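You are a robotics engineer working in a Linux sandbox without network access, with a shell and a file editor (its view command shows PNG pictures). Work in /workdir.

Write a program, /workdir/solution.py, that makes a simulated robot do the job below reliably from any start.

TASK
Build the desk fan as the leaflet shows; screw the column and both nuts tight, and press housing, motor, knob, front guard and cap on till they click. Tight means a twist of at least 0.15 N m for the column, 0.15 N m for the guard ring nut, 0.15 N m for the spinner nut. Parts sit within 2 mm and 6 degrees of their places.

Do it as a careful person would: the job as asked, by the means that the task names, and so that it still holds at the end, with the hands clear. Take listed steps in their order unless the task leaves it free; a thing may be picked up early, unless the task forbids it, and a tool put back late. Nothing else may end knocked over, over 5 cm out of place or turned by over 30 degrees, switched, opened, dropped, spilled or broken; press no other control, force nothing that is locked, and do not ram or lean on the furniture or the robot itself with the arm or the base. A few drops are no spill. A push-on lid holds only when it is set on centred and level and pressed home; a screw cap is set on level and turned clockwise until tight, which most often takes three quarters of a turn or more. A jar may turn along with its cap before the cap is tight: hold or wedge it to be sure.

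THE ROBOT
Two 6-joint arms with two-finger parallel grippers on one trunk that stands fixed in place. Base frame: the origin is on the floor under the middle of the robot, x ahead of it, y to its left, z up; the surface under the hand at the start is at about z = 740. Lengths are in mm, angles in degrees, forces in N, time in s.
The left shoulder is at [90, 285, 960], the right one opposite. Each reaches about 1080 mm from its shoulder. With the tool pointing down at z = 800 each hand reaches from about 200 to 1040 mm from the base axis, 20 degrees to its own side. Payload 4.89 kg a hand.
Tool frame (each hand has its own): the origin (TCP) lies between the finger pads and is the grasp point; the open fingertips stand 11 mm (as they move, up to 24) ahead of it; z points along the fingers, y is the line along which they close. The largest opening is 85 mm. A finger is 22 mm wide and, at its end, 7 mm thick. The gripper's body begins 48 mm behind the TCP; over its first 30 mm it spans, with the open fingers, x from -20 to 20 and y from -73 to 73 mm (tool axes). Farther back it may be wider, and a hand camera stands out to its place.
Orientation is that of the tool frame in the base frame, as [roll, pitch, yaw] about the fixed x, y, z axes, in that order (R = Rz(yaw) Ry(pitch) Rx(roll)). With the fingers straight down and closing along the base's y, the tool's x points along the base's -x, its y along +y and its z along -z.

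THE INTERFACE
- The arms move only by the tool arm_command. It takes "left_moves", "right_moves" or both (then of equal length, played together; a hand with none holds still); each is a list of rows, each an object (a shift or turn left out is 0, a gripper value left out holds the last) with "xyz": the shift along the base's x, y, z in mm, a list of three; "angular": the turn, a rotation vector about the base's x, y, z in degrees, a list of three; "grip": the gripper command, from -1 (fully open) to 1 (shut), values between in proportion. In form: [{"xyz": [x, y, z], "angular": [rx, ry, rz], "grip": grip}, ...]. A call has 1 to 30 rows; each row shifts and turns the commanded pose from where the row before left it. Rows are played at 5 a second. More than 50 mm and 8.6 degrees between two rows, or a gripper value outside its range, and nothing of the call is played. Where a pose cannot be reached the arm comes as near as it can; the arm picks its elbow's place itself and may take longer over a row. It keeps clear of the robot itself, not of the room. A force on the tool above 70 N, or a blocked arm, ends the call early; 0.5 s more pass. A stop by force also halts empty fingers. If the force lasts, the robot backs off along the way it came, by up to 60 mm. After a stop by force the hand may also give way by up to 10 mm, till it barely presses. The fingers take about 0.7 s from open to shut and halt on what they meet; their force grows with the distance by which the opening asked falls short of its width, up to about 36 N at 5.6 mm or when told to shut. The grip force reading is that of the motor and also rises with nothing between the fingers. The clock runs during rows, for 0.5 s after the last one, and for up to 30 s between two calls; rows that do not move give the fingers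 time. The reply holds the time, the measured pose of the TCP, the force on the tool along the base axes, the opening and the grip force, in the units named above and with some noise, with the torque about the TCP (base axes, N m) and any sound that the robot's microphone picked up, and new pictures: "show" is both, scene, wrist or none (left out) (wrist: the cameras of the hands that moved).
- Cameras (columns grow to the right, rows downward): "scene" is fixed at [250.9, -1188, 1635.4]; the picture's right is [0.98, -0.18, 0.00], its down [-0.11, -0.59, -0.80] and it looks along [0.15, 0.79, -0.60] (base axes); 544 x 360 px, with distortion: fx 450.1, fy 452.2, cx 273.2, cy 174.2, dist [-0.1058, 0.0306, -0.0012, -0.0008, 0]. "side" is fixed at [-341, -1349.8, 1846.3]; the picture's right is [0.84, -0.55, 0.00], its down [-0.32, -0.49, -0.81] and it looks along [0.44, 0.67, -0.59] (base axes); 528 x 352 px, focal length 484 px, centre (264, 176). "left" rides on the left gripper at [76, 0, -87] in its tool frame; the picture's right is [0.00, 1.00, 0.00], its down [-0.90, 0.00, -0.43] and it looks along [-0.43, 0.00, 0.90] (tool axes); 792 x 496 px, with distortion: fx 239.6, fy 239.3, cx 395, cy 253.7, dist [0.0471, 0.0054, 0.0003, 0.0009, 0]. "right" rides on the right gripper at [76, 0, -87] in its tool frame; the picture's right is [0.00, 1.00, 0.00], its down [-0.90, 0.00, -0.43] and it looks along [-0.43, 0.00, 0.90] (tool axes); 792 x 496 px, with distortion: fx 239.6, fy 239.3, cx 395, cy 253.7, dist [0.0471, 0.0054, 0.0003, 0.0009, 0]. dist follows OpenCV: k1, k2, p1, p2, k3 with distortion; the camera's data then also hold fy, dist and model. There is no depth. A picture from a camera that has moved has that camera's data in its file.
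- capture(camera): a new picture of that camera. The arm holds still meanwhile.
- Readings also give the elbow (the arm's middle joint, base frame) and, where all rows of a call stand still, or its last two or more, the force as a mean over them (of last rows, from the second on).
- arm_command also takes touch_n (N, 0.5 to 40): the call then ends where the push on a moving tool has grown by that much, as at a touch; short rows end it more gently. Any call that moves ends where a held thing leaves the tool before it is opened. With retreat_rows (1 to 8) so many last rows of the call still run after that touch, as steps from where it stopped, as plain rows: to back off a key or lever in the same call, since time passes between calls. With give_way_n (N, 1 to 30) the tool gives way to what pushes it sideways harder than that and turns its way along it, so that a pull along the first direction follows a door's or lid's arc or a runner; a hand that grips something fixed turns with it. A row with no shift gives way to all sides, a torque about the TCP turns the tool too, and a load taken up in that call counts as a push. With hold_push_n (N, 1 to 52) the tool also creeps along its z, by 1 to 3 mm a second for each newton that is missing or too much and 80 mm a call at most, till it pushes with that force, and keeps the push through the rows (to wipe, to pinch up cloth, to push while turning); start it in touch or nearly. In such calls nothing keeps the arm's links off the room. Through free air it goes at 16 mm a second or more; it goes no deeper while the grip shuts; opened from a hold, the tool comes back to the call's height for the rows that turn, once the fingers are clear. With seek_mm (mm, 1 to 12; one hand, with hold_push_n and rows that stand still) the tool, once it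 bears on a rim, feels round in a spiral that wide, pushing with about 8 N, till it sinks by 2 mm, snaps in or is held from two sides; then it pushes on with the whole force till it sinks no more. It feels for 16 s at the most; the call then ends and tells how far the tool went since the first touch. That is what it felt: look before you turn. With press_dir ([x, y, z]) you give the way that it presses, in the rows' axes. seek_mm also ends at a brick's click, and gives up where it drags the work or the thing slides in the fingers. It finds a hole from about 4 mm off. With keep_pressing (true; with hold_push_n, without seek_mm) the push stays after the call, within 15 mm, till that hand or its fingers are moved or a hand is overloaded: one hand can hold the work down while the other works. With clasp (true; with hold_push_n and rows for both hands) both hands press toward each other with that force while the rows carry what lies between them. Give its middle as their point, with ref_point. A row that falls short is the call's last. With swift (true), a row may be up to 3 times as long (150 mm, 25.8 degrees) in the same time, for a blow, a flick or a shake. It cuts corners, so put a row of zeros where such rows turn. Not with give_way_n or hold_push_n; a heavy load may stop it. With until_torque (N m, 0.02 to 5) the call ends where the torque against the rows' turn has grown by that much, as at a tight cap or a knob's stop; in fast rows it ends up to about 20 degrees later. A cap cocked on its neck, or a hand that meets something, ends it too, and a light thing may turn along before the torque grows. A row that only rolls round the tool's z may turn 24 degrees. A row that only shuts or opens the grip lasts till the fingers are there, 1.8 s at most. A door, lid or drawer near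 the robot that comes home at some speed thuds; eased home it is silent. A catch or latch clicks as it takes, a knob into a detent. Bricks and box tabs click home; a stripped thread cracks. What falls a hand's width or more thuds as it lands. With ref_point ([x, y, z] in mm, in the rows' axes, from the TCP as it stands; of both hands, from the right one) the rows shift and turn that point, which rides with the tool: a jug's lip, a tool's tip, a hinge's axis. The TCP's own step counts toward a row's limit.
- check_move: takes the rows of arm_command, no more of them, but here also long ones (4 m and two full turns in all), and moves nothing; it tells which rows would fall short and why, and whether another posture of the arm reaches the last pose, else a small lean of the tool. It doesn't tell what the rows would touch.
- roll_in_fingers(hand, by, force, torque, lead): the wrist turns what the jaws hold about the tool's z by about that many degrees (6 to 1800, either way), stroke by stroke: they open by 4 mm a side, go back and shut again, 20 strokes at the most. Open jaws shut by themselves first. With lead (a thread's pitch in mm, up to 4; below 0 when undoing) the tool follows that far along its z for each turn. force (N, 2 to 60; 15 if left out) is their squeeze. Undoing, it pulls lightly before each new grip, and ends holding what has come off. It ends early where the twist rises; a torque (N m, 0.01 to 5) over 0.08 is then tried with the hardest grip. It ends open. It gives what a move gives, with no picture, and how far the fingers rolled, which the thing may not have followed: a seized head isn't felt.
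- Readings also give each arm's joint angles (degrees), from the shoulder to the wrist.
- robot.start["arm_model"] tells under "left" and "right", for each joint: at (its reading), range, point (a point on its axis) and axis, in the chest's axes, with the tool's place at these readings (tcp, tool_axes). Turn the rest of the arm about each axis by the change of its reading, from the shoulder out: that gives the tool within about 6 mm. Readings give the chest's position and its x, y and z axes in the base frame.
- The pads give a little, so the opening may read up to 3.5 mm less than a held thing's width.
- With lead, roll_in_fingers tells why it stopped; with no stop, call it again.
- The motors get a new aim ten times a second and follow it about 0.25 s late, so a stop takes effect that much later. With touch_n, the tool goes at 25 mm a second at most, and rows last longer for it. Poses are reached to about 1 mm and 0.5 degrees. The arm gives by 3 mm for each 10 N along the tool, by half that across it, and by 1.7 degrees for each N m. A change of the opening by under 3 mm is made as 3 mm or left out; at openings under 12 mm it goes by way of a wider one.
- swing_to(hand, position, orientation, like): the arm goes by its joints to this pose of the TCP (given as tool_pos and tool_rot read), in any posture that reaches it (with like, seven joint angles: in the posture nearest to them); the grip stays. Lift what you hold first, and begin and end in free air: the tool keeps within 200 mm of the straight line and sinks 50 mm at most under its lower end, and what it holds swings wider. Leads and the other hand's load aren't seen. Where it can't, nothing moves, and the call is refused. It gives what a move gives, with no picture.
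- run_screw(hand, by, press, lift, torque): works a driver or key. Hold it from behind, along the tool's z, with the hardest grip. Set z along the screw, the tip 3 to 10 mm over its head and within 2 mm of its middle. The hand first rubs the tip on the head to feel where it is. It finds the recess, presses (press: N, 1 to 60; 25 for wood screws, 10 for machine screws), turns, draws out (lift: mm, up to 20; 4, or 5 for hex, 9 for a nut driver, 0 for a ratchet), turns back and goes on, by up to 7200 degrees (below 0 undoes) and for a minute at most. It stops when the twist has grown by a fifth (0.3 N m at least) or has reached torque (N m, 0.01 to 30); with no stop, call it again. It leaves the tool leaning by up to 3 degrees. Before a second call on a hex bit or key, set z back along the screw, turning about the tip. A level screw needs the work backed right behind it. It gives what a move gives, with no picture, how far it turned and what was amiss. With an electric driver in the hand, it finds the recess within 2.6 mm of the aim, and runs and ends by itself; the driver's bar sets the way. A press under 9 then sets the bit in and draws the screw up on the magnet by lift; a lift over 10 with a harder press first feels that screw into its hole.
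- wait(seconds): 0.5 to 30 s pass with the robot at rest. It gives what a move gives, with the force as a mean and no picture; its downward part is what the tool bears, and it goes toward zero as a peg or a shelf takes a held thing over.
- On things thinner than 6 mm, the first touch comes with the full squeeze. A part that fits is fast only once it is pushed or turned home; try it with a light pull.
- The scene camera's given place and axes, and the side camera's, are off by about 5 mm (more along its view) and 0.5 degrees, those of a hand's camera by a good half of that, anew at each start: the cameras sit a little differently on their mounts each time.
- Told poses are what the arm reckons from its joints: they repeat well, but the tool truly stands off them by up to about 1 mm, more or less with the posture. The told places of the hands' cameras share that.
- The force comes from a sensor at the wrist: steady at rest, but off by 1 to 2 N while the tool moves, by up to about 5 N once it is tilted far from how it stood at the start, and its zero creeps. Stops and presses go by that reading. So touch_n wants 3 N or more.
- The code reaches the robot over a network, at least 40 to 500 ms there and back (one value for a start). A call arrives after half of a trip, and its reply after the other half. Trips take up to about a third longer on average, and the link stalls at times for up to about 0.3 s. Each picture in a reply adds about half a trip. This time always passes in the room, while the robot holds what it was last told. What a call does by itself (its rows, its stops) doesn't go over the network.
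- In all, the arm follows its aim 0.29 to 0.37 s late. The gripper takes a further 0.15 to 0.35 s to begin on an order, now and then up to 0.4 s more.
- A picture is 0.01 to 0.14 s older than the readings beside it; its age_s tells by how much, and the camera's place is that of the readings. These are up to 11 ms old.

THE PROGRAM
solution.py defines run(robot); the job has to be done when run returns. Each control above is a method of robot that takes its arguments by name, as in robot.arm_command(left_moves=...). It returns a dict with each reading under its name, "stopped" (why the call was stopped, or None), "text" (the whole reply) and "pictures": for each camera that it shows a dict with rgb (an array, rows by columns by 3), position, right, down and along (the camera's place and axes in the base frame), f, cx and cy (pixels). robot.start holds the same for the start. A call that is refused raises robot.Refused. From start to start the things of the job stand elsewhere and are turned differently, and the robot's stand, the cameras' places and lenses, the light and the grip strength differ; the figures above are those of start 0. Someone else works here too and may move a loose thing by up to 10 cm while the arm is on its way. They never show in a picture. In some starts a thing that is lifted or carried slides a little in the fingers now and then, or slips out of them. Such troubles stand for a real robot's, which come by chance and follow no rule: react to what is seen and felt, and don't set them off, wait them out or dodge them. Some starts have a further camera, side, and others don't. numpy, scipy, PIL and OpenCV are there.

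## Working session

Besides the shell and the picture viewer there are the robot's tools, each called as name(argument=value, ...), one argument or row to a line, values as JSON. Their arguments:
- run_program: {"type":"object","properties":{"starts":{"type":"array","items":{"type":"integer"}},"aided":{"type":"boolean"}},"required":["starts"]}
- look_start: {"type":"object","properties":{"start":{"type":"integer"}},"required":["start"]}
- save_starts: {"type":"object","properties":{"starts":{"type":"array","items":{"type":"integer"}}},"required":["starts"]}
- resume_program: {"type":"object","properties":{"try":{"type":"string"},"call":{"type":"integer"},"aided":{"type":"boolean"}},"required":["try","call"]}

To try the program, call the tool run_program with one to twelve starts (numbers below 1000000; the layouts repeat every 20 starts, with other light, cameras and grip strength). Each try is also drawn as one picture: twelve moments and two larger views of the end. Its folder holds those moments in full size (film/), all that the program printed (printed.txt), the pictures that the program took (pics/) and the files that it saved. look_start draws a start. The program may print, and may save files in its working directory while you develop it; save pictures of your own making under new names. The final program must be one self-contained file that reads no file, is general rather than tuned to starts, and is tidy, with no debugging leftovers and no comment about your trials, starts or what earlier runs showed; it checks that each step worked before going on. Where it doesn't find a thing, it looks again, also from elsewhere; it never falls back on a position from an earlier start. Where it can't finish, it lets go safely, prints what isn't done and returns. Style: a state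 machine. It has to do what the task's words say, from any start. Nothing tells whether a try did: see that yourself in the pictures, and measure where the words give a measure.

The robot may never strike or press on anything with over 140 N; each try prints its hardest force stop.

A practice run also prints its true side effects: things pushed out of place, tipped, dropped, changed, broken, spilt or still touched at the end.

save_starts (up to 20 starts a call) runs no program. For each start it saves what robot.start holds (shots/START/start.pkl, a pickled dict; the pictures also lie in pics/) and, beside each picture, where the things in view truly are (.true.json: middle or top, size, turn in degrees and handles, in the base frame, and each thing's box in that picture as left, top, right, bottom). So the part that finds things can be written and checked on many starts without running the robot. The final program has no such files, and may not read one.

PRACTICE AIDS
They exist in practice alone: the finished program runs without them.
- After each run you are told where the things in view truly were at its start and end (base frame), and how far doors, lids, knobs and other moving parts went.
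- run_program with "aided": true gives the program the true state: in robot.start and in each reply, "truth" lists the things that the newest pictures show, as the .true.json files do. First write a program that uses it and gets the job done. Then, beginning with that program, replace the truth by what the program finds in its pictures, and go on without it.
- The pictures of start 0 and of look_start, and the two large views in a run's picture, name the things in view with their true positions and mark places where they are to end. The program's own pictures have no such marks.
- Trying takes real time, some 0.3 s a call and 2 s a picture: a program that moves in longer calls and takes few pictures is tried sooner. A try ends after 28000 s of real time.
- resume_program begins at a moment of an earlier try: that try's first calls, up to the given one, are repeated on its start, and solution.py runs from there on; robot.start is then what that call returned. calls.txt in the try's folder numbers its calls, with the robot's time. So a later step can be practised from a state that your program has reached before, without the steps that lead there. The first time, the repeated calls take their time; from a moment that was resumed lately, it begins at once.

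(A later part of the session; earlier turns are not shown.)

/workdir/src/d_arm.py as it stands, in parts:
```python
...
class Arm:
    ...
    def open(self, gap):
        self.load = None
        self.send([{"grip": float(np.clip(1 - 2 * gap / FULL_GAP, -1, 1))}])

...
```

run_program(
  starts=[4001,4123,4246,4369,4410,4532,4654,4775,4897,4918],
  aided=false,
)

```text
start 4001: the program ran to its end; ended at 1452 s after 631 calls; force stops 0; side effects: none; picture: runs/066_start4001/film.png
truly, at the start (base frame, mm): desk fan base middle [701.0, 28.0, 769.0], turned -95.0 degrees; ballast weight middle [764.0, -129.0, 751.0], turned 37.0 degrees; ballast weight middle [642.0, 143.0, 751.0], turned 68.0 degrees; battery pack middle [678.0, 192.0, 751.0], turned 8.0 degrees; speed switch middle [901.0, 126.0, 759.0], turned -167.0 degrees; base cover middle [803.0, 183.0, 755.0], turned -94.0 degrees; rear guard middle [843.0, 384.0, 760.0], turned -101.0 degrees; propeller middle [870.0, -145.0, 752.0], turned 180.0 degrees; column middle [637.0, 376.0, 773.0], turned -112.0 degrees; speed knob middle [915.0, 58.0, 747.0], turned -88.0 degrees; motor housing middle [675.0, -122.0, 770.0], turned -69.0 degrees; desk fan motor middle [598.0, -94.0, 778.0], turned -62.0 degrees; guard ring nut middle [604.0, -258.0, 746.0], turned -97.0 degrees; spinner nut middle [641.0, -328.0, 749.0], turned -133.0 degrees; front guard middle [782.0, -297.0, 767.0], turned -87.0 degrees; hub cap middle [902.0, -31.0, 747.0], turned -93.0 degrees
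truly, at the end (base frame, mm): desk fan base middle [771.0, -32.0, 769.0], turned -99.0 degrees; ballast weight middle [776.0, -1.0, 755.0], turned 81.0 degrees; ballast weight middle [766.0, -64.0, 755.0], turned -99.0 degrees; battery pack middle [804.0, -38.0, 755.0], turned -99.0 degrees; speed switch middle [735.0, -27.0, 763.0], turned -8.0 degrees; base cover middle [771.0, -32.0, 769.0], turned -99.0 degrees; rear guard middle [771.0, -32.0, 904.0], turned -136.0 degrees; propeller middle [770.0, -34.0, 924.0], turned 179.0 degrees; column middle [771.0, -32.0, 817.0], turned -163.0 degrees; speed knob middle [735.0, -27.0, 782.0], turned -50.0 degrees; motor housing middle [771.0, -32.0, 869.0], turned -64.0 degrees; desk fan motor middle [771.0, -32.0, 910.0], turned -56.0 degrees; guard ring nut middle [771.0, -32.0, 893.0], turned -87.0 degrees; spinner nut middle [771.0, -32.0, 945.0], turned -159.0 degrees; front guard middle [771.0, -32.0, 945.0], turned -70.0 degrees; hub cap middle [771.0, -32.0, 970.0], turned -40.0 degrees
set_up: the fan's base is not where it was
the fan is built

start 4123: the program ran to its end; ended at 1591 s after 698 calls; force stops 0; side effects: none; picture: runs/066_start4123/film.png
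truly, at the start (base frame, mm): desk fan base middle [549.0, 34.0, 769.0], turned -14.0 degrees; ballast weight middle [491.0, 219.0, 751.0], turned -168.0 degrees; ballast weight middle [635.0, 438.0, 751.0], turned 157.0 degrees; battery pack middle [678.0, 324.0, 751.0], turned -150.0 degrees; speed switch middle [542.0, 235.0, 759.0], turned -21.0 degrees; base cover middle [724.0, 126.0, 755.0], turned 175.0 degrees; rear guard middle [795.0, 338.0, 760.0], turned -94.0 degrees; propeller middle [744.0, -171.0, 752.0], turned -31.0 degrees; column middle [495.0, 374.0, 754.0], turned 150.0 degrees; speed knob middle [768.0, -14.0, 747.0], turned -102.0 degrees; motor housing middle [566.0, -141.0, 770.0], turned -84.0 degrees; desk fan motor middle [482.0, -163.0, 778.0], turned -53.0 degrees; guard ring nut middle [489.0, -327.0, 746.0], turned -151.0 degrees; spinner nut middle [518.0, -421.0, 749.0], turned -117.0 degrees; front guard middle [718.0, -402.0, 767.0], turned -117.0 degrees; hub cap middle [699.0, 18.0, 747.0], turned -94.0 degrees
truly, at the end (base frame, mm): desk fan base middle [551.0, 36.0, 769.0], turned -15.0 degrees; ballast weight middle [582.0, 27.0, 755.0], turned 164.0 degrees; ballast weight middle [519.0, 44.0, 755.0], turned -15.0 degrees; battery pack middle [559.0, 67.0, 755.0], turned 164.0 degrees; speed switch middle [542.0, 1.0, 763.0], turned 164.0 degrees; base cover middle [550.0, 36.0, 769.0], turned -13.0 degrees; rear guard middle [551.0, 37.0, 904.0], turned -126.0 degrees; propeller middle [552.0, 37.0, 924.0], turned -35.0 degrees; column middle [551.0, 36.0, 817.0], turned -125.0 degrees; speed knob middle [542.0, 1.0, 782.0], turned -42.0 degrees; motor housing middle [551.0, 36.0, 869.0], turned -70.0 degrees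; desk fan motor middle [551.0, 36.0, 910.0], turned -42.0 degrees; guard ring nut middle [551.0, 36.0, 893.0], turned -127.0 degrees; spinner nut middle [551.0, 36.0, 945.0], turned -99.0 degrees; front guard middle [551.0, 37.0, 945.0], turned -70.0 degrees; hub cap middle [551.0, 37.0, 970.0], turned -81.0 degrees
tighten: the spinner nut does not get tight
insert: the spinner nut meets nothing in its seat
the fan is built

start 4246: the program ran to its end; ended at 1217 s after 594 calls; force stops 0; side effects: none; picture: runs/066_start4246/film.png
truly, at the start (base frame, mm): desk fan base middle [718.0, -30.0, 769.0], turned -86.0 degrees; ballast weight middle [573.0, -5.0, 751.0], turned 53.0 degrees; ballast weight middle [643.0, 144.0, 751.0], turned 36.0 degrees; battery pack middle [666.0, 69.0, 751.0], turned -4.0 degrees; speed switch middle [636.0, 301.0, 759.0], turned -144.0 degrees; base cover middle [813.0, 152.0, 755.0], turned -71.0 degrees; rear guard middle [818.0, 344.0, 760.0], turned -86.0 degrees; propeller middle [816.0, -213.0, 752.0], turned 98.0 degrees; column middle [626.0, 235.0, 773.0], turned -50.0 degrees; speed knob middle [866.0, -12.0, 747.0], turned -53.0 degrees; motor housing middle [598.0, -82.0, 770.0], turned -108.0 degrees; desk fan motor middle [576.0, -218.0, 754.0], turned -69.0 degrees; guard ring nut middle [650.0, -258.0, 746.0], turned -115.0 degrees; spinner nut middle [653.0, -362.0, 749.0], turned -68.0 degrees; front guard middle [834.0, -391.0, 767.0], turned -95.0 degrees; hub cap middle [836.0, -101.0, 747.0], turned -68.0 degrees
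truly, at the end (base frame, mm): desk fan base middle [723.0, -34.0, 769.0], turned -87.0 degrees; ballast weight middle [724.0, -66.0, 755.0], turned -87.0 degrees; ballast weight middle [721.0, -3.0, 755.0], turned 93.0 degrees; battery pack middle [756.0, -33.0, 755.0], turned -87.0 degrees; base cover middle [723.0, -34.0, 769.0], turned -86.0 degrees; rear guard middle [722.0, -34.0, 904.0], turned -125.0 degrees; propeller middle [721.0, -34.0, 924.0], turned 109.0 degrees; column middle [723.0, -34.0, 817.0], turned -91.0 degrees; speed knob middle [686.0, -37.0, 782.0], turned -4.0 degrees; motor housing middle [723.0, -34.0, 869.0], turned -105.0 degrees; desk fan motor middle [723.0, -34.0, 910.0], turned 153.0 degrees; guard ring nut middle [723.0, -34.0, 893.0], turned -103.0 degrees; spinner nut middle [723.0, -34.0, 945.0], turned -66.0 degrees; front guard middle [722.0, -34.0, 945.0], turned -73.0 degrees; hub cap middle [722.0, -34.0, 970.0], turned -71.0 degrees
the fan is built

start 4369: the program ran to its end; ended at 1603 s after 721 calls; force stops 0; side effects: none; picture: runs/066_start4369/film.png
truly, at the start (base frame, mm): desk fan base middle [580.0, 12.0, 769.0], turned 155.0 degrees; ballast weight middle [722.0, -59.0, 751.0], turned 14.0 degrees; ballast weight middle [753.0, 2.0, 751.0], turned -90.0 degrees; battery pack middle [640.0, 176.0, 751.0], turned -145.0 degrees; speed switch middle [690.0, 336.0, 759.0], turned 14.0 degrees; base cover middle [828.0, 127.0, 755.0], turned 66.0 degrees; rear guard middle [895.0, 345.0, 760.0], turned -73.0 degrees; propeller middle [850.0, -177.0, 752.0], turned 10.0 degrees; column middle [755.0, 371.0, 754.0], turned -110.0 degrees; speed knob middle [895.0, -16.0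, 747.0], turned -155.0 degrees; motor housing middle [628.0, -131.0, 770.0], turned -93.0 degrees; desk fan motor middle [654.0, -228.0, 754.0], turned -151.0 degrees; guard ring nut middle [625.0, -310.0, 746.0], turned -83.0 degrees; spinner nut middle [578.0, -248.0, 749.0], turned -44.0 degrees; front guard middle [861.0, -372.0, 767.0], turned -66.0 degrees; hub cap middle [881.0, -73.0, 747.0], turned 96.0 degrees
truly, at the end (base frame, mm): desk fan base middle [585.0, 8.0, 769.0], turned 152.0 degrees; ballast weight middle [557.0, 22.0, 755.0], turned 152.0 degrees; ballast weight middle [613.0, -7.0, 755.0], turned 152.0 degrees; battery pack middle [570.0, -22.0, 755.0], turned -28.0 degrees; speed switch middle [602.0, 40.0, 763.0], turned 62.0 degrees; base cover middle [585.0, 7.0, 769.0], turned 152.0 degrees; rear guard middle [585.0, 8.0, 904.0], turned -105.0 degrees; propeller middle [585.0, 9.0, 924.0], turned 10.0 degrees; column middle [585.0, 8.0, 817.0], turned 126.0 degrees; speed knob middle [602.0, 40.0, 782.0], turned -176.0 degrees; motor housing middle [585.0, 8.0, 869.0], turned -82.0 degrees; desk fan motor middle [585.0, 8.0, 910.0], turned 134.0 degrees; guard ring nut middle [585.0, 8.0, 893.0], turned -61.0 degrees; spinner nut middle [585.0, 8.0, 945.0], turned -85.0 degrees; front guard middle [585.0, 8.0, 945.0], turned -34.0 degrees; hub cap middle [585.0, 8.0, 970.0], turned 98.0 degrees
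inspect: the motor housing is not where it was
carry: the motor housing slipped out of the fingers
the fan is built

start 4410: the program ran to its end; ended at 1185 s after 575 calls; force stops 0; side effects: none; picture: runs/066_start4410/film.png
truly, at the start (base frame, mm): desk fan base middle [699.0, -8.0, 769.0], turned -88.0 degrees; ballast weight middle [587.0, 56.0, 751.0], turned -63.0 degrees; ballast weight middle [685.0, 455.0, 751.0], turned 62.0 degrees; battery pack middle [545.0, 131.0, 751.0], turned -72.0 degrees; speed switch middle [594.0, 385.0, 759.0], turned -135.0 degrees; base cover middle [738.0, 151.0, 755.0], turned -75.0 degrees; rear guard middle [765.0, 320.0, 760.0], turned -90.0 degrees; propeller middle [807.0, -169.0, 752.0], turned -104.0 degrees; column middle [616.0, 316.0, 754.0], turned -171.0 degrees; speed knob middle [850.0, 13.0, 747.0], turned -62.0 degrees; motor housing middle [628.0, -175.0, 770.0], turned -137.0 degrees; desk fan motor middle [701.0, -128.0, 778.0], turned -67.0 degrees; guard ring nut middle [609.0, -295.0, 746.0], turned -180.0 degrees; spinner nut middle [592.0, -371.0, 749.0], turned -76.0 degrees; front guard middle [808.0, -373.0, 767.0], turned -53.0 degrees; hub cap middle [841.0, -50.0, 747.0], turned -85.0 degrees
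truly, at the end (base frame, mm): desk fan base middle [701.0, -10.0, 769.0], turned -90.0 degrees; ballast weight middle [701.0, 22.0, 755.0], turned -90.0 degrees; ballast weight middle [701.0, -42.0, 755.0], turned -90.0 degrees; battery pack middle [735.0, -10.0, 755.0], turned -90.0 degrees; speed switch middle [666.0, -11.0, 763.0], turned 0.0 degrees; base cover middle [701.0, -10.0, 769.0], turned -89.0 degrees; rear guard middle [702.0, -9.0, 904.0], turned -127.0 degrees; propeller middle [703.0, -11.0, 924.0], turned -103.0 degrees; column middle [701.0, -10.0, 817.0], turned -145.0 degrees; speed knob middle [666.0, -11.0, 782.0], turned -108.0 degrees; motor housing middle [701.0, -10.0, 869.0], turned -122.0 degrees; desk fan motor middle [701.0, -10.0, 910.0], turned -67.0 degrees; guard ring nut middle [701.0, -10.0, 893.0], turned -172.0 degrees; spinner nut middle [701.0, -10.0, 945.0], turned -80.0 degrees; front guard middle [702.0, -9.0, 945.0], turned -20.0 degrees; hub cap middle [702.0, -9.0, 970.0], turned -120.0 degrees
the fan is built

start 4532: the program ran to its end; ended at 1024 s after 493 calls; force stops 0; side effects: none; picture: runs/066_start4532/film.png
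truly, at the start (base frame, mm): desk fan base middle [598.0, 48.0, 769.0], turned -3.0 degrees; ballast weight middle [570.0, 209.0, 751.0], turned 95.0 degrees; ballast weight middle [517.0, 308.0, 751.0], turned -73.0 degrees; battery pack middle [621.0, 343.0, 751.0], turned -75.0 degrees; speed switch middle [494.0, 79.0, 759.0], turned 150.0 degrees; base cover middle [762.0, 143.0, 755.0], turned -168.0 degrees; rear guard middle [758.0, 357.0, 760.0], turned -103.0 degrees; propeller middle [702.0, -192.0, 752.0], turned 138.0 degrees; column middle [513.0, 376.0, 773.0], turned -111.0 degrees; speed knob middle [693.0, -1.0, 747.0], turned -102.0 degrees; motor housing middle [538.0, -150.0, 770.0], turned 95.0 degrees; desk fan motor middle [534.0, -255.0, 778.0], turned -109.0 degrees; guard ring nut middle [540.0, -337.0, 746.0], turned -74.0 degrees; spinner nut middle [459.0, -270.0, 749.0], turned -99.0 degrees; front guard middle [761.0, -381.0, 767.0], turned -107.0 degrees; hub cap middle [786.0, -62.0, 747.0], turned 60.0 degrees
truly, at the end (base frame, mm): desk fan base middle [601.0, 48.0, 769.0], turned -5.0 degrees; ballast weight middle [634.0, 45.0, 755.0], turned -5.0 degrees; ballast weight middle [570.0, 50.0, 755.0], turned -5.0 degrees; battery pack middle [605.0, 80.0, 755.0], turned -5.0 degrees; speed switch middle [599.0, 12.0, 763.0], turned -5.0 degrees; base cover middle [601.0, 47.0, 769.0], turned -5.0 degrees; rear guard middle [602.0, 48.0, 904.0], turned -134.0 degrees; propeller middle [600.0, 47.0, 924.0], turned 135.0 degrees; column middle [601.0, 48.0, 817.0], turned -159.0 degrees; speed knob middle [599.0, 12.0, 782.0], turned -31.0 degrees; motor housing middle [601.0, 48.0, 869.0], turned 103.0 degrees; desk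 fan motor middle [601.0, 48.0, 910.0], turned -84.0 degrees; guard ring nut middle [601.0, 48.0, 893.0], turned -62.0 degrees; spinner nut middle [601.0, 48.0, 945.0], turned -102.0 degrees; front guard middle [602.0, 48.0, 945.0], turned -62.0 degrees; hub cap middle [602.0, 48.0, 970.0], turned 74.0 degrees
the fan is built

start 4654: the program ran to its end; ended at 1077 s after 554 calls; force stops 0; side effects: none; picture: runs/066_start4654/film.png
truly, at the start (base frame, mm): desk fan base middle [615.0, -38.0, 769.0], turned -90.0 degrees; ballast weight middle [541.0, 136.0, 751.0], turned 119.0 degrees; ballast weight middle [472.0, 358.0, 751.0], turned 160.0 degrees; battery pack middle [484.0, 74.0, 751.0], turned 31.0 degrees; speed switch middle [629.0, 253.0, 759.0], turned -134.0 degrees; base cover middle [667.0, 135.0, 755.0], turned 156.0 degrees; rear guard middle [750.0, 331.0, 760.0], turned -86.0 degrees; propeller middle [672.0, -187.0, 752.0], turned -14.0 degrees; column middle [603.0, 309.0, 754.0], turned -175.0 degrees; speed knob middle [804.0, 61.0, 747.0], turned -39.0 degrees; motor housing middle [479.0, -79.0, 770.0], turned -76.0 degrees; desk fan motor middle [468.0, -159.0, 778.0], turned -121.0 degrees; guard ring nut middle [515.0, -234.0, 746.0], turned -86.0 degrees; spinner nut middle [546.0, -411.0, 749.0], turned -125.0 degrees; front guard middle [746.0, -359.0, 767.0], turned -82.0 degrees; hub cap middle [719.0, 8.0, 747.0], turned -81.0 degrees
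truly, at the end (base frame, mm): desk fan base middle [617.0, -37.0, 769.0], turned -91.0 degrees; ballast weight middle [618.0, -5.0, 755.0], turned 89.0 degrees; ballast weight middle [616.0, -68.0, 755.0], turned -91.0 degrees; battery pack middle [650.0, -37.0, 755.0], turned -91.0 degrees; speed switch middle [581.0, -35.0, 763.0], turned -1.0 degrees; base cover middle [617.0, -36.0, 769.0], turned -91.0 degrees; rear guard middle [618.0, -37.0, 904.0], turned -115.0 degrees; propeller middle [618.0, -35.0, 924.0], turned -9.0 degrees; column middle [617.0, -37.0, 817.0], turned -148.0 degrees; speed knob middle [581.0, -35.0, 782.0], turned 5.0 degrees; motor housing middle [617.0, -37.0, 869.0], turned -77.0 degrees; desk fan motor middle [617.0, -37.0, 910.0], turned -124.0 degrees; guard ring nut middle [617.0, -37.0, 893.0], turned -80.0 degrees; spinner nut middle [617.0, -37.0, 945.0], turned -117.0 degrees; front guard middle [618.0, -37.0, 945.0], turned -54.0 degrees; hub cap middle [618.0, -37.0, 970.0], turned -116.0 degrees
the fan is built

start 4775: the program ran to its end; ended at 1572 s after 789 calls; force stops 0; side effects: none; picture: runs/066_start4775/film.png
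truly, at the start (base frame, mm): desk fan base middle [407.0, -36.0, 769.0], turned -92.0 degrees; ballast weight middle [284.0, 75.0, 751.0], turned 154.0 degrees; ballast weight middle [405.0, 75.0, 751.0], turned -11.0 degrees; battery pack middle [349.0, 214.0, 751.0], turned 177.0 degrees; speed switch middle [274.0, 362.0, 759.0], turned -110.0 degrees; base cover middle [524.0, 123.0, 755.0], turned -171.0 degrees; rear guard middle [577.0, 323.0, 760.0], turned -87.0 degrees; propeller middle [537.0, -196.0, 752.0], turned 119.0 degrees; column middle [387.0, 303.0, 754.0], turned -160.0 degrees; speed knob middle [517.0, 13.0, 747.0], turned -139.0 degrees; motor housing middle [279.0, -123.0, 770.0], turned -75.0 degrees; desk fan motor middle [347.0, -208.0, 778.0], turned -124.0 degrees; guard ring nut middle [333.0, -290.0, 746.0], turned -95.0 degrees; spinner nut middle [309.0, -355.0, 749.0], turned -83.0 degrees; front guard middle [491.0, -398.0, 767.0], turned -81.0 degrees; hub cap middle [572.0, -70.0, 747.0], turned -93.0 degrees
truly, at the end (base frame, mm): desk fan base middle [414.0, -42.0, 769.0], turned -88.0 degrees; ballast weight middle [416.0, -75.0, 755.0], turned -88.0 degrees; ballast weight middle [414.0, -11.0, 755.0], turned 93.0 degrees; battery pack middle [447.0, -41.0, 755.0], turned 92.0 degrees; speed switch middle [379.0, -44.0, 763.0], turned 92.0 degrees; base cover middle [415.0, -42.0, 769.0], turned -88.0 degrees; rear guard middle [414.0, -43.0, 904.0], turned -139.0 degrees; propeller middle [413.0, -43.0, 924.0], turned 135.0 degrees; column middle [414.0, -42.0, 817.0], turned -78.0 degrees; speed knob middle [379.0, -44.0, 782.0], turned -152.0 degrees; motor housing middle [414.0, -42.0, 869.0], turned -79.0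 degrees; desk fan motor middle [414.0, -42.0, 910.0], turned -114.0 degrees; guard ring nut middle [414.0, -42.0, 893.0], turned -98.0 degrees; spinner nut middle [414.0, -42.0, 945.0], turned -76.0 degrees; front guard middle [414.0, -43.0, 945.0], turned -36.0 degrees; hub cap middle [414.0, -43.0, 970.0], turned -79.0 degrees
carry: the ballast weight slipped out of the fingers
verify: the cover sits turned against the base
inspect: the propeller is not where it was
pick: the fingers did not close on the hub cap
the fan is built

start 4897: the program ran to its end; ended at 1395 s after 682 calls; force stops 0; side effects: none; picture: runs/066_start4897/film.png
truly, at the start (base frame, mm): desk fan base middle [675.0, -11.0, 769.0], turned -77.0 degrees; ballast weight middle [532.0, -22.0, 751.0], turned 90.0 degrees; ballast weight middle [532.0, 199.0, 751.0], turned -69.0 degrees; battery pack middle [544.0, 362.0, 751.0], turned 47.0 degrees; speed switch middle [630.0, 301.0, 759.0], turned -152.0 degrees; base cover middle [741.0, 159.0, 755.0], turned -91.0 degrees; rear guard middle [826.0, 354.0, 760.0], turned -66.0 degrees; propeller middle [721.0, -178.0, 752.0], turned -30.0 degrees; column middle [606.0, 358.0, 773.0], turned -53.0 degrees; speed knob middle [780.0, 38.0, 747.0], turned 114.0 degrees; motor housing middle [540.0, -98.0, 770.0], turned -113.0 degrees; desk fan motor middle [591.0, -232.0, 754.0], turned 138.0 degrees; guard ring nut middle [551.0, -331.0, 746.0], turned -83.0 degrees; spinner nut middle [601.0, -407.0, 749.0], turned -114.0 degrees; front guard middle [765.0, -364.0, 767.0], turned -91.0 degrees; hub cap middle [861.0, -25.0, 747.0], turned -80.0 degrees
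truly, at the end (base frame, mm): desk fan base middle [678.0, -4.0, 769.0], turned -77.0 degrees; ballast weight middle [685.0, -36.0, 755.0], turned -77.0 degrees; ballast weight middle [670.0, 27.0, 755.0], turned 103.0 degrees; battery pack middle [711.0, 4.0, 755.0], turned -77.0 degrees; speed switch middle [643.0, -12.0, 763.0], turned 13.0 degrees; base cover middle [678.0, -4.0, 769.0], turned -77.0 degrees; rear guard middle [678.0, -4.0, 904.0], turned -97.0 degrees; propeller middle [680.0, -3.0, 924.0], turned -32.0 degrees; column middle [678.0, -4.0, 817.0], turned -98.0 degrees; speed knob middle [643.0, -12.0, 782.0], turned 112.0 degrees; motor housing middle [678.0, -4.0, 869.0], turned -117.0 degrees; desk fan motor middle [678.0, -4.0, 910.0], turned -82.0 degrees; guard ring nut middle [678.0, -4.0, 893.0], turned -62.0 degrees; spinner nut middle [678.0, -4.0, 945.0], turned -93.0 degrees; front guard middle [678.0, -4.0, 945.0], turned -62.0 degrees; hub cap middle [678.0, -4.0, 970.0], turned -86.0 degrees
carry: the ballast weight slipped out of the fingers
pick: the fingers did not close on the motor
insert: the hub cap meets nothing in its seat
the fan is built

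start 4918: the program ran to its end; ended at 1346 s after 638 calls; force stops 0; side effects: none; picture: runs/066_start4918/film.png
truly, at the start (base frame, mm): desk fan base middle [542.0, 57.0, 769.0], turned -47.0 degrees; ballast weight middle [545.0, 201.0, 751.0], turned -77.0 degrees; ballast weight middle [579.0, 261.0, 751.0], turned 21.0 degrees; battery pack middle [524.0, 267.0, 751.0], turned 179.0 degrees; speed switch middle [603.0, 457.0, 759.0], turned 26.0 degrees; base cover middle [725.0, 129.0, 755.0], turned -85.0 degrees; rear guard middle [731.0, 321.0, 760.0], turned 5.0 degrees; propeller middle [704.0, -156.0, 752.0], turned 101.0 degrees; column middle [550.0, 388.0, 754.0], turned 81.0 degrees; speed knob middle [712.0, -28.0, 747.0], turned -101.0 degrees; motor housing middle [536.0, -90.0, 770.0], turned 178.0 degrees; desk fan motor middle [572.0, -222.0, 754.0], turned -84.0 degrees; guard ring nut middle [481.0, -246.0, 746.0], turned -76.0 degrees; spinner nut middle [550.0, -324.0, 749.0], turned 171.0 degrees; front guard middle [754.0, -369.0, 767.0], turned -78.0 degrees; hub cap middle [784.0, -23.0, 747.0], turned -169.0 degrees
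truly, at the end (base frame, mm): desk fan base middle [549.0, 59.0, 769.0], turned -49.0 degrees; ballast weight middle [570.0, 34.0, 755.0], turned -49.0 degrees; ballast weight middle [528.0, 83.0, 755.0], turned 131.0 degrees; battery pack middle [574.0, 80.0, 755.0], turned 131.0 degrees; speed switch middle [522.0, 35.0, 763.0], turned -49.0 degrees; base cover middle [549.0, 58.0, 769.0], turned -49.0 degrees; rear guard middle [549.0, 58.0, 904.0], turned -103.0 degrees; propeller middle [547.0, 59.0, 924.0], turned 102.0 degrees; column middle [549.0, 59.0, 817.0], turned -132.0 degrees; speed knob middle [522.0, 35.0, 782.0], turned -79.0 degrees; motor housing middle [549.0, 59.0, 869.0], turned -174.0 degrees; desk fan motor middle [549.0, 59.0, 910.0], turned 86.0 degrees; guard ring nut middle [549.0, 59.0, 893.0], turned -64.0 degrees; spinner nut middle [549.0, 59.0, 945.0], turned 160.0 degrees; front guard middle [549.0, 58.0, 945.0], turned -35.0 degrees; hub cap middle [549.0, 58.0, 970.0], turned -155.0 degrees
carry: the ballast weight slipped out of the fingers
the fan is built
```

```bash
cd /workdir && wc -l runs/066_start4123/calls.txt && sed -n '1,3p' runs/066_start4123/calls.txt | cut -c1-260; grep -n "until_torque" runs/066_start4123/calls.txt | cut -c1-60 | awk -F: '{printf "%s ", $1}'; echo; sed -n 278,296p src/f_job.py; grep -n -A22 "def unload\|def shut_on" src/d_arm.py
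```

```text
698 runs/066_start4123/calls.txt
1 1.1 s arm_command
2 2.2 s arm_command
3 4.4 s arm_command

    def wind_back(self):
        """Lets go of the nut, turns the wrist back as far as is free, and grips again."""
        arm, load, grip = self.plan.arm, self.plan.load, self.step.kind.grip
        nut = arm.pose @ load.held
        arm.unload()
        arm.open(load.width + 10)
        arm.send([{"angular": [0, 0, 20]}] * (self.bench.free_turn(arm, 1) // 20) + [{}])
        arm.settle(fingers_down(nut.at + (grip.tips[2] + tip_ahead(grip.width)) * UP, yaw_of(arm.pose)), 0.6)
        arm.shut_on(load)
        load.held = upright(0, 0, arm.pose.at[2] - nut.at[2]) @ Pose(np.zeros(3), load.held.axes)

    def turn_on(self, pace, push, torque):
        """One clockwise stroke; gives whether the twist grew to torque."""
        arm = self.plan.arm
        rows = [{"angular": [0, 0, -pace]}] * min(self.bench.free_turn(arm, -1) // pace, 30)
        return bool(rows and arm.send(rows, hold_push_n=push, until_torque=torque)["stopped"])

    def set_down(self, arm, aside):
        """Puts the held part on the table, to be studied there."""
191:    def shut_on(self, load):
192-        self.send([{"grip": 1.0}])
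193-        if not load.width - 4 < self.gap < load.width + 3:
194-            self.open(max(self.gap, load.width) + 8)
195-            raise Setback(f"the fingers did not close on the {load.kind.name}")
196-        self.load = load
197-
198:    def unload(self):
199-        """Rises till the tool no longer presses."""
200-        for _ in range(5):
201-            if self.force[2] < 2:
202-                return
203-            self.send([{"xyz": [0, 0, self.force[2] / 3.2]}, {}, {}])
204-
205-    def look(self):
206-        picture = self.send([{}], show="wrist")["pictures"][self.side]
207-        return View(self.eye, picture, self.pose, self.gap, self.load and replace(self.load))
208-
209-
```

```bash
cd /workdir && ls runs/066_start4123/pics | grep png | tail -45 | tr '\n' ' '; echo; awk 'NR>520{printf "%s:%s:%s ", $1,$2,substr($4,1,1)}' runs/066_start4123/calls.txt; echo; cat dev/build.sh; sed -n 1,80p dev/debug*.py 2>/dev/null | cut -c1-160 | head -90; ls dev
```

```text
467_right.png 512_right.png 515_right.png 519_right.png 521_right.png 526_right.png 533_right.png 537_right.png 539_right.png 608_right.png 610_right.png 612_right.png 614_right.png 616_right.png 622_left.png 634_left.png 637_left.png 639_left.png 641_left.png 643_left.png 645_left.png 649_right.png 651_right.png 653_right.png 655_right.png 657_right.png 659_right.png 663_right.png 665_right.png 667_right.png 669_right.png 671_right.png 681_left.png 702_left.png 706_right.png 708_right.png 712_right.png 715_right.png 727_right.png 731_left.png 734_left.png 738_left.png 740_left.png 746_left.png 758_left.png 
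521:1191.0:a 522:1192.5:a 523:1194.9:a 524:1196.6:a 525:1203.5:a 526:1205.1:a 527:1206.6:a 528:1208.1:a 529:1209.7:a 530:1212.0:a 531:1213.5:a 532:1220.4:a 533:1221.9:a 534:1223.5:a 535:1225.0:a 536:1226.5:a 537:1228.0:a 538:1230.4:a 539:1231.9:a 540:1238.9:a 541:1241.1:w 542:1242.6:a 543:1244.2:a 544:1245.7:a 545:1247.4:a 546:1248.5:a 547:1250.5:a 548:1252.2:a 549:1254.3:a 550:1259.0:a 551:1260.2:a 552:1263.2:a 553:1264.3:a 554:1267.2:a 555:1268.3:a 556:1271.3:a 557:1272.5:a 558:1275.5:a 559:1276.6:a 560:1285.2:a 561:1286.7:a 562:1290.8:a 563:1292.9:a 564:1295.1:a 565:1296.2:a 566:1297.5:a 567:1298.8:a 568:1300.0:a 569:1302.2:w 570:1303.7:a 571:1305.5:a 572:1306.6:a 573:1308.5:a 574:1310.2:a 575:1312.3:a 576:1315.2:a 577:1316.3:a 578:1318.3:a 579:1319.5:a 580:1321.6:a 581:1322.8:a 582:1325.2:a 583:1326.3:a 584:1328.3:a 585:1329.4:a 586:1331.4:a 587:1332.5:a 588:1335.8:a 589:1337.0:a 590:1338.8:a 591:1340.0:a 592:1342.0:a 593:1343.1:a 594:1345.0:a 595:1346.2:a 596:1348.6:a 597:1349.7:a 598:1351.7:a 599:1352.8:a 600:1354.8:a 601:1356.0:a 602:1387.2:a 603:1391.2:a 604:1392.3:a 605:1395.3:a 606:1396.4:a 607:1399.4:a 608:1400.5:a 609:1403.5:a 610:1404.6:a 611:1407.6:a 612:1408.7:a 613:1419.5:a 614:1421.8:a 615:1424.2:a 616:1428.2:a 617:1429.6:a 618:1430.9:a 619:1432.2:a 620:1434.3:a 621:1435.9:a 622:1437.0:a 623:1438.3:a 624:1439.6:a 625:1440.9:a 626:1442.3:a 627:1447.2:a 628:1448.7:a 629:1450.2:a 630:1451.7:a 631:1456.0:a 632:1457.3:a 633:1459.1:a 634:1464.6:a 635:1466.1:a 636:1469.2:a 637:1470.8:a 638:1474.3:a 639:1475.8:a 640:1477.3:a 641:1478.7:a 642:1479.9:a 643:1484.7:a 644:1486.4:a 645:1489.8:a 646:1490.9:a 647:1496.3:a 648:1497.4:a 649:1499.2:a 650:1501.2:a 651:1503.6:a 652:1504.7:a 653:1510.2:a 654:1512.1:a 655:1513.2:a 656:1514.6:a 657:1516.8:a 658:1518.9:a 659:1521.0:a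 660:1522.5:a 661:1524.1:a 662:1525.6:a 663:1527.1:a 664:1528.6:a 665:1530.2:a 666:1531.5:a 667:1532.7:a 668:1536.3:a 669:1538.0:a 670:1541.0:a 671:1542.2:a 672:1545.8:a 673:1546.9:a 674:1549.1:a 675:1551.1:a 676:1553.5:a 677:1554.6:a 678:1558.6:a 679:1559.7:a 680:1561.2:a 681:1562.5:a 682:1563.8:a 683:1565.2:a 684:1566.9:a 685:1568.0:a 686:1570.2:a 687:1571.7:a 688:1573.3:a 689:1574.6:a 690:1576.7:a 691:1578.2:a 692:1579.8:a 693:1581.3:a 694:1582.8:a 695:1584.4:a 696:1585.8:a 697:1586.9:a 698:1591.3:a 
#!/bin/bash
# build.sh [final | state.pkl]
cd /workdir; cat src/[a-y]_*.py > solution.py
if [ "$1" != final ]; then
  python3 - "$1" <<'P' >> solution.py
import re,sys
s=open('/workdir/src/f_job.py').read(); s=s[s.index('# -- states'):]
print('_STATES=',re.findall(r'def (\w+)\(self\):',s)); print('_RESUME=',repr(sys.argv[1] and '/workdir/'+sys.argv[1]))
P
  cat dev/z_debug.py >> solution.py
fi
python3 -m py_compile solution.py
build.sh
c.py
cam.py
cams.py
catch.py
cov.py
cov2.py
cs.py
ctx.sh
e1.py
e10.py
e11.py
e12.py
e13.py
e14.py
e15.py
e16.py
e17.py
e18.py
e19.py
e2.py
e20.py
e21.py
e22.py
e23.py
e24.py
e25.py
e3.py
e4.py
e5.py
e6.py
e7.py
e8.py
e9.py
ed.py
final_v1.py
final_v2.py
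final_v3.py
final_v4.py
fp.py
fv.py
h_drops.py
h_inj.py
h_lean.py
h_rg.py
h_seat.py
h_stop.py
h_stuck.py
h_tw.py
hollow.py
hs.py
ih.py
ih2.py
inj.sh
kd.py
kin.py
lay.py
lg.sh
lib0.py
lib1.py
lib2.py
lt.py
m2.py
meas.py
mk.py
mos.py
oe.py
oe2.py
oe3.py
oe4.py
oe5.py
off.py
p.py
p207.py
p207b.py
p207c.py
pl.py
pv.py
rb.py
rg.py
rl.py
s1.py
s200.pkl
s207.pkl
s207b.pkl
sb.py
sb2.py
sb3.py
seat.py
sheet.py
sl.py
slides.py
src_v1
st.py
sum.sh
sv.py
sw.py
sw2.py
t.py
t1.py
t2.py
vp.py
vp2.py
vp3.py
vp4.py
w.py
z_debug.py
```

```bash
cd /workdir && python3 - <<'P'
from PIL import Image, ImageDraw
names="533_right 537_right 539_right 608_right 612_right 616_right 622_left 637_left 641_left 655_right 667_right 681_left".split()
W,H=400,300
im=Image.new('RGB',(W*4,H*3))
for k,n in enumerate(names):
    p=Image.open(f'runs/066_start4123/pics/{n}.png').crop((196,120,596,420))
    ImageDraw.Draw(p).text((4,4),n,fill='yellow')
    im.paste(p,(W*(k%4),H*(k//4)))
im.save('/tmp/m.png')
P
cat runs/066_start4123/pics/539_right.json | head -c 600; awk 'NR>470 && NR<=521{printf "%s:%s ", $1,$2}' runs/066_start4123/calls.txt
```

```text
{"position": [600.1, 92.4, 1065.6], "right": [0.7353, -0.6777, -0.0004], "down": [-0.6118, -0.6641, 0.4297], "along": [-0.2915, -0.3157, -0.903], "f": 239.6, "cx": 395.0, "cy": 253.7, "fy": 239.3, "dist": [0.0471, 0.0054, 0.0003, 0.0009, 0], "model": "radial", "age_s": 0.042}471:1054.7 472:1056.1 473:1057.2 474:1058.6 475:1065.6 476:1072.6 477:1073.7 478:1075.0 479:1076.2 480:1078.4 481:1080.6 482:1082.8 483:1083.9 484:1089.3 485:1090.5 486:1092.9 487:1094.7 488:1099.0 489:1100.5 490:1107.5 491:1109.0 492:1110.5 493:1112.1 494:1116.2 495:1117.7 496:1124.7 497:1126.2 498:1127.8 499:1129.3 500:1133.4 501:1135.0 502:1141.9 503:1143.4 504:1144.9 505:1146.5 506:1148.0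 507:1152.1 508:1153.7 509:1160.6 510:1162.1 511:1163.6 512:1165.4 513:1169.5 514:1171.1 515:1175.7 516:1177.2 517:1179.5 518:1181.1 519:1188.0 520:1189.5 521:1191.0 
```

View /tmp/m.png

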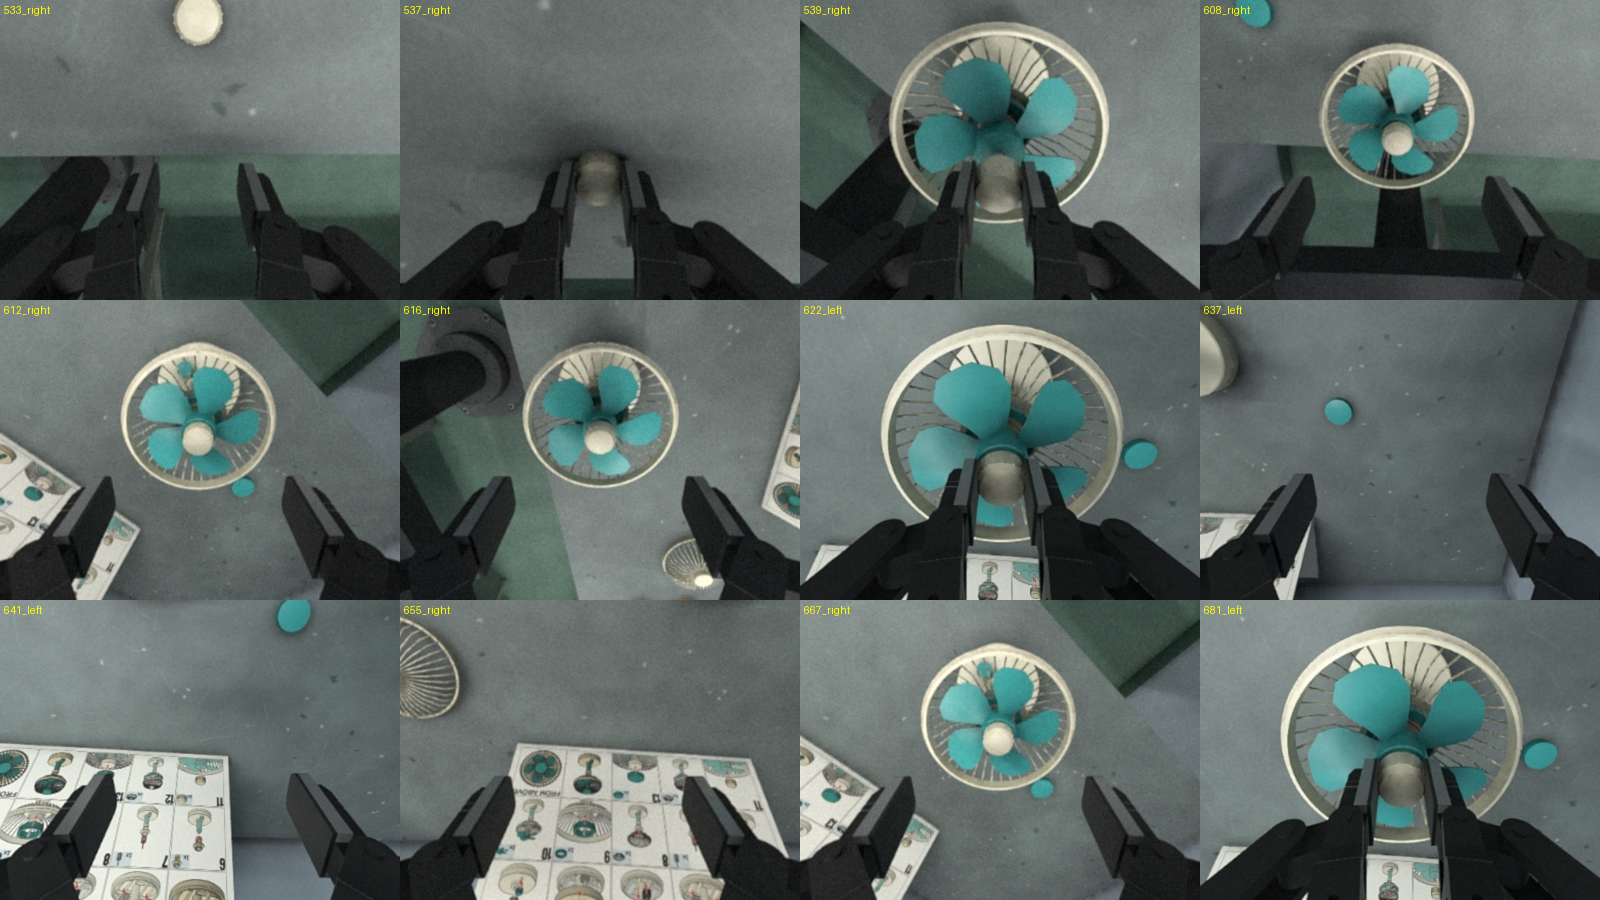

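```bash
cd /workdir && cat > solution.py <<'P'
def run(robot):
    s = robot.start
    def show(tag, r):
        print(tag, {k[6:]: r[k] for k in r if k.startswith('right_') and 'joint' not in k and 'elbow' not in k}, r.get('stopped'))
    show('start', s)
    for k in range(8):
        show(k, robot.arm_command(right_moves=[{"angular": [0, 0, -4]}] * 3, hold_push_n=14))
P
echo ok
```

```text
ok
```

resume_program(
  try="066_start4123",
  call=539,
  aided=true,
)

```text
start 4123: the program ran to its end; ended at 1244 s after 8 calls; force stops 0; side effects: df blade is still touched; df spinner is still touched; picture: runs/067_start4123/film.png
truly, at the start (base frame, mm): desk fan base middle [549.0, 34.0, 769.0], turned -14.0 degrees; ballast weight middle [491.0, 219.0, 751.0], turned -168.0 degrees; ballast weight middle [635.0, 438.0, 751.0], turned 157.0 degrees; battery pack middle [678.0, 324.0, 751.0], turned -150.0 degrees; speed switch middle [542.0, 235.0, 759.0], turned -21.0 degrees; base cover middle [724.0, 126.0, 755.0], turned 175.0 degrees; rear guard middle [795.0, 338.0, 760.0], turned -94.0 degrees; propeller middle [744.0, -171.0, 752.0], turned -31.0 degrees; column middle [495.0, 374.0, 754.0], turned 150.0 degrees; speed knob middle [768.0, -14.0, 747.0], turned -102.0 degrees; motor housing middle [566.0, -141.0, 770.0], turned -84.0 degrees; desk fan motor middle [482.0, -163.0, 778.0], turned -53.0 degrees; guard ring nut middle [489.0, -327.0, 746.0], turned -151.0 degrees; spinner nut middle [518.0, -421.0, 749.0], turned -117.0 degrees; front guard middle [718.0, -402.0, 767.0], turned -117.0 degrees; hub cap middle [699.0, 18.0, 747.0], turned -94.0 degrees
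truly, at the end (base frame, mm): desk fan base middle [550.0, 37.0, 769.0], turned -15.0 degrees; ballast weight middle [581.0, 29.0, 755.0], turned 165.0 degrees; ballast weight middle [519.0, 45.0, 755.0], turned -15.0 degrees; battery pack middle [559.0, 69.0, 755.0], turned 165.0 degrees; speed switch middle [542.0, 3.0, 763.0], turned 165.0 degrees; base cover middle [550.0, 37.0, 769.0], turned -13.0 degrees; rear guard middle [551.0, 38.0, 904.0], turned -125.0 degrees; propeller middle [551.0, 40.0, 925.0], turned 0.0 degrees; column middle [550.0, 37.0, 817.0], turned -124.0 degrees; speed knob middle [542.0, 3.0, 782.0], turned -41.0 degrees; motor housing middle [550.0, 38.0, 869.0], turned -69.0 degrees; desk fan motor middle [550.0, 38.0, 910.0], turned -42.0 degrees; guard ring nut middle [550.0, 38.0, 893.0], turned -126.0 degrees; spinner nut middle [551.0, 38.0, 946.0], turned -36.0 degrees; front guard middle [718.0, -402.0, 767.0], turned -117.0 degrees; hub cap middle [642.0, 240.0, 747.0], turned -54.0 degrees
start {'tool_pos': [549.9, 37.0, 960.5], 'tool_rot': [179.8, 0.1, 13.0], 'force': [-0.6, -0.7, 0.7], 'mean force': [-0.46, -0.37, 0.34], 'wrist_torque': [0.09, -0.06, -0.01], 'finger_gap': 26.0, 'grasp_force': 27.5} None
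0 {'tool_pos': [550.0, 37.3, 960.4], 'tool_rot': [179.8, -0.1, 1.4], 'force': [-0.5, -2.1, 14.1], 'wrist_torque': [0.1, -0.1, 0.01], 'finger_gap': 26.0, 'grasp_force': 28.3} None
1 {'tool_pos': [549.8, 37.2, 960.3], 'tool_rot': [-179.9, -0.3, -10.9], 'force': [-0.9, -1.5, 13.7], 'wrist_torque': [-0.03, 0.03, 0.01], 'finger_gap': 26.0, 'grasp_force': 27.9} None
2 {'tool_pos': [550.3, 37.5, 960.3], 'tool_rot': [179.9, -0.1, -22.7], 'force': [-2.0, -1.4, 14.5], 'wrist_torque': [-0.08, -0.14, 0.02], 'finger_gap': 26.0, 'grasp_force': 28.1} None
3 {'tool_pos': [549.8, 37.3, 960.2], 'tool_rot': [-179.8, -0.3, -34.8], 'force': [-1.0, -1.2, 13.9], 'wrist_torque': [-0.07, 0.02, 0.03], 'finger_gap': 26.0, 'grasp_force': 27.6} None
4 {'tool_pos': [550.0, 37.4, 960.2], 'tool_rot': [-179.9, -0.1, -46.7], 'force': [-0.2, -1.2, 12.6], 'wrist_torque': [0.04, -0.16, 0.04], 'finger_gap': 26.0, 'grasp_force': 28.1} None
5 {'tool_pos': [549.8, 37.3, 960.1], 'tool_rot': [-179.8, 0.0, -58.7], 'force': [-0.7, -0.6, 12.8], 'wrist_torque': [-0.13, -0.03, 0.05], 'finger_gap': 26.0, 'grasp_force': 27.3} None
6 {'tool_pos': [550.2, 37.8, 960.2], 'tool_rot': [-180.0, 0.0, -70.7], 'force': [-1.6, -2.1, 14.6], 'wrist_torque': [-0.02, -0.02, 0.05], 'finger_gap': 26.0, 'grasp_force': 27.4} None
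7 {'tool_pos': [550.2, 37.8, 960.2], 'tool_rot': [-179.9, 0.0, -82.8], 'force': [-1.3, -1.7, 14.1], 'wrist_torque': [-0.05, -0.01, 0.04], 'finger_gap': 26.0, 'grasp_force': 28.4} None
```

```bash
cd /workdir && cat > solution.py <<'P'
def run(robot):
    s = robot.start
    print(s.get('stopped'))
    print({k: s[k] for k in s if ('tool' in k or 'torque' in k or 'force' in k or 'gap' in k)})
    side = 'left' if s['left_finger_gap'] < 30 and s['left_tool_pos'][2] < 1000 else 'right'
    for k in range(8):
        r = robot.arm_command(**{side + '_moves': [{"angular": [0, 0, -2]}] * 2}, hold_push_n=10)
        print(k, r[side + '_tool_pos'], r[side + '_tool_rot'][2], r[side + '_wrist_torque'][2], r['stopped'])
P
sed -n '/def send/,/def follow/p' src/d_arm.py; grep -n "SPINNER, \"screw\"\|\"screw\"" src/b_parts.py
```

```text
    def send(self, rows, **options):
        """Plays rows. Gives the last reply; a stop that the options do not ask for is a setback."""
        for first in range(0, len(rows), 30):
            last = first + 30 >= len(rows)
            extras = {key: value for key, value in options.items() if last or key != "show"}
            reply = self.robot.arm_command(**{self.side + "_moves": rows[first:first + 30]}, **extras)
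            self.read(reply)
            self.clicked |= "snap" in reply["text"]
            if reply["stopped"]:
                break
        stopped = reply["stopped"] or ""
        if self.load and ("left the tool" in stopped or self.gap < max(self.load.width - 5, 1)):
            name, self.load = self.load.kind.name, None
            raise Setback(f"the {name} slipped out of the fingers")
        if stopped and ("blocked" in stopped or not options.keys() & {"touch_n", "until_torque", "seek_mm"}):
            raise Setback(stopped)
        return reply

    def rows_through(self, poses, step, swing):
        """Rows that lead straight from pose to pose, by at most step and swing each."""
        rows = []
        for start, end in zip([self.pose, *poses], poses):
            shift, spin = end.at - start.at, rotation_vector(end.axes @ start.axes.T)
            count = int(np.ceil(max(length(shift) / step, length(spin) / swing) - 1e-4))
            rows += [{"xyz": (shift / count).tolist(), "angular": (spin / count).tolist()} for _ in range(count)]
        return rows or [{}]

    def follow(self, poses, step=45.0, **options):
237:    fixing: str             # "lay", "click" or "screw"
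255:    Step(COLUMN, "screw", 58, 47.3, 44),
259:    Step(RING_NUT, "screw", 170, 157, 147),
261:    Step(SPINNER, "screw", 208, 202, 196),
```

resume_program(
  try="066_start4123",
  call=515,
  aided=true,
)

```text
start 4123: the program ran to its end; ended at 1186 s after 8 calls; force stops 0; side effects: df blade is still touched; df spinner is still touched; picture: runs/068_start4123/film.png
truly, at the start (base frame, mm): desk fan base middle [549.0, 34.0, 769.0], turned -14.0 degrees; ballast weight middle [491.0, 219.0, 751.0], turned -168.0 degrees; ballast weight middle [635.0, 438.0, 751.0], turned 157.0 degrees; battery pack middle [678.0, 324.0, 751.0], turned -150.0 degrees; speed switch middle [542.0, 235.0, 759.0], turned -21.0 degrees; base cover middle [724.0, 126.0, 755.0], turned 175.0 degrees; rear guard middle [795.0, 338.0, 760.0], turned -94.0 degrees; propeller middle [744.0, -171.0, 752.0], turned -31.0 degrees; column middle [495.0, 374.0, 754.0], turned 150.0 degrees; speed knob middle [768.0, -14.0, 747.0], turned -102.0 degrees; motor housing middle [566.0, -141.0, 770.0], turned -84.0 degrees; desk fan motor middle [482.0, -163.0, 778.0], turned -53.0 degrees; guard ring nut middle [489.0, -327.0, 746.0], turned -151.0 degrees; spinner nut middle [518.0, -421.0, 749.0], turned -117.0 degrees; front guard middle [718.0, -402.0, 767.0], turned -117.0 degrees; hub cap middle [699.0, 18.0, 747.0], turned -94.0 degrees
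truly, at the end (base frame, mm): desk fan base middle [550.0, 37.0, 769.0], turned -15.0 degrees; ballast weight middle [581.0, 28.0, 755.0], turned 165.0 degrees; ballast weight middle [519.0, 45.0, 755.0], turned -14.0 degrees; battery pack middle [558.0, 68.0, 755.0], turned 165.0 degrees; speed switch middle [541.0, 2.0, 763.0], turned 165.0 degrees; base cover middle [550.0, 36.0, 769.0], turned -12.0 degrees; rear guard middle [551.0, 37.0, 904.0], turned -125.0 degrees; propeller middle [550.0, 35.0, 924.0], turned -158.0 degrees; column middle [550.0, 37.0, 817.0], turned -124.0 degrees; speed knob middle [541.0, 2.0, 782.0], turned -41.0 degrees; motor housing middle [550.0, 37.0, 869.0], turned -69.0 degrees; desk fan motor middle [550.0, 37.0, 910.0], turned -42.0 degrees; guard ring nut middle [550.0, 37.0, 893.0], turned -126.0 degrees; spinner nut middle [550.0, 37.0, 947.0], turned 28.0 degrees; front guard middle [718.0, -402.0, 767.0], turned -117.0 degrees; hub cap middle [642.0, 240.0, 747.0], turned -54.0 degrees
stopped in row 14 (right hand): the torque grew by the amount asked; the commanded pose is now the measured one
{'left_tool_pos': [430.6, 369.2, 1200.4], 'left_tool_rot': [-179.6, -0.2, 179.9], 'left_force': [-0.6, 0.1, 0.0], 'left_wrist_torque': [0.01, -0.09, -0.01], 'left_finger_gap': 16.0, 'left_grasp_force': 0.1, 'right_tool_pos': [549.5, 37.2, 960.1], 'right_tool_rot': [180.0, 0.2, -107.3], 'right_force': [-0.3, -0.3, 0.2], 'right_wrist_torque': [0.09, -0.09, -0.09], 'right_finger_gap': 25.2, 'right_grasp_force': 28.0, "right joints allow a turn about the tool's z of": [210.0, -130.0]}
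0 [549.7, 37.4, 960.0] -110.8 0.05 None
1 [549.8, 37.4, 960.0] -114.6 0.04 None
2 [549.9, 37.4, 960.0] -118.7 0.04 None
3 [550.0, 37.4, 960.0] -122.8 0.06 None
4 [550.0, 37.4, 960.0] -126.8 0.08 None
5 [550.0, 37.4, 960.0] -130.8 0.07 None
6 [550.0, 37.4, 960.0] -134.8 0.03 None
7 [550.0, 37.3, 959.9] -138.8 0.04 None
```

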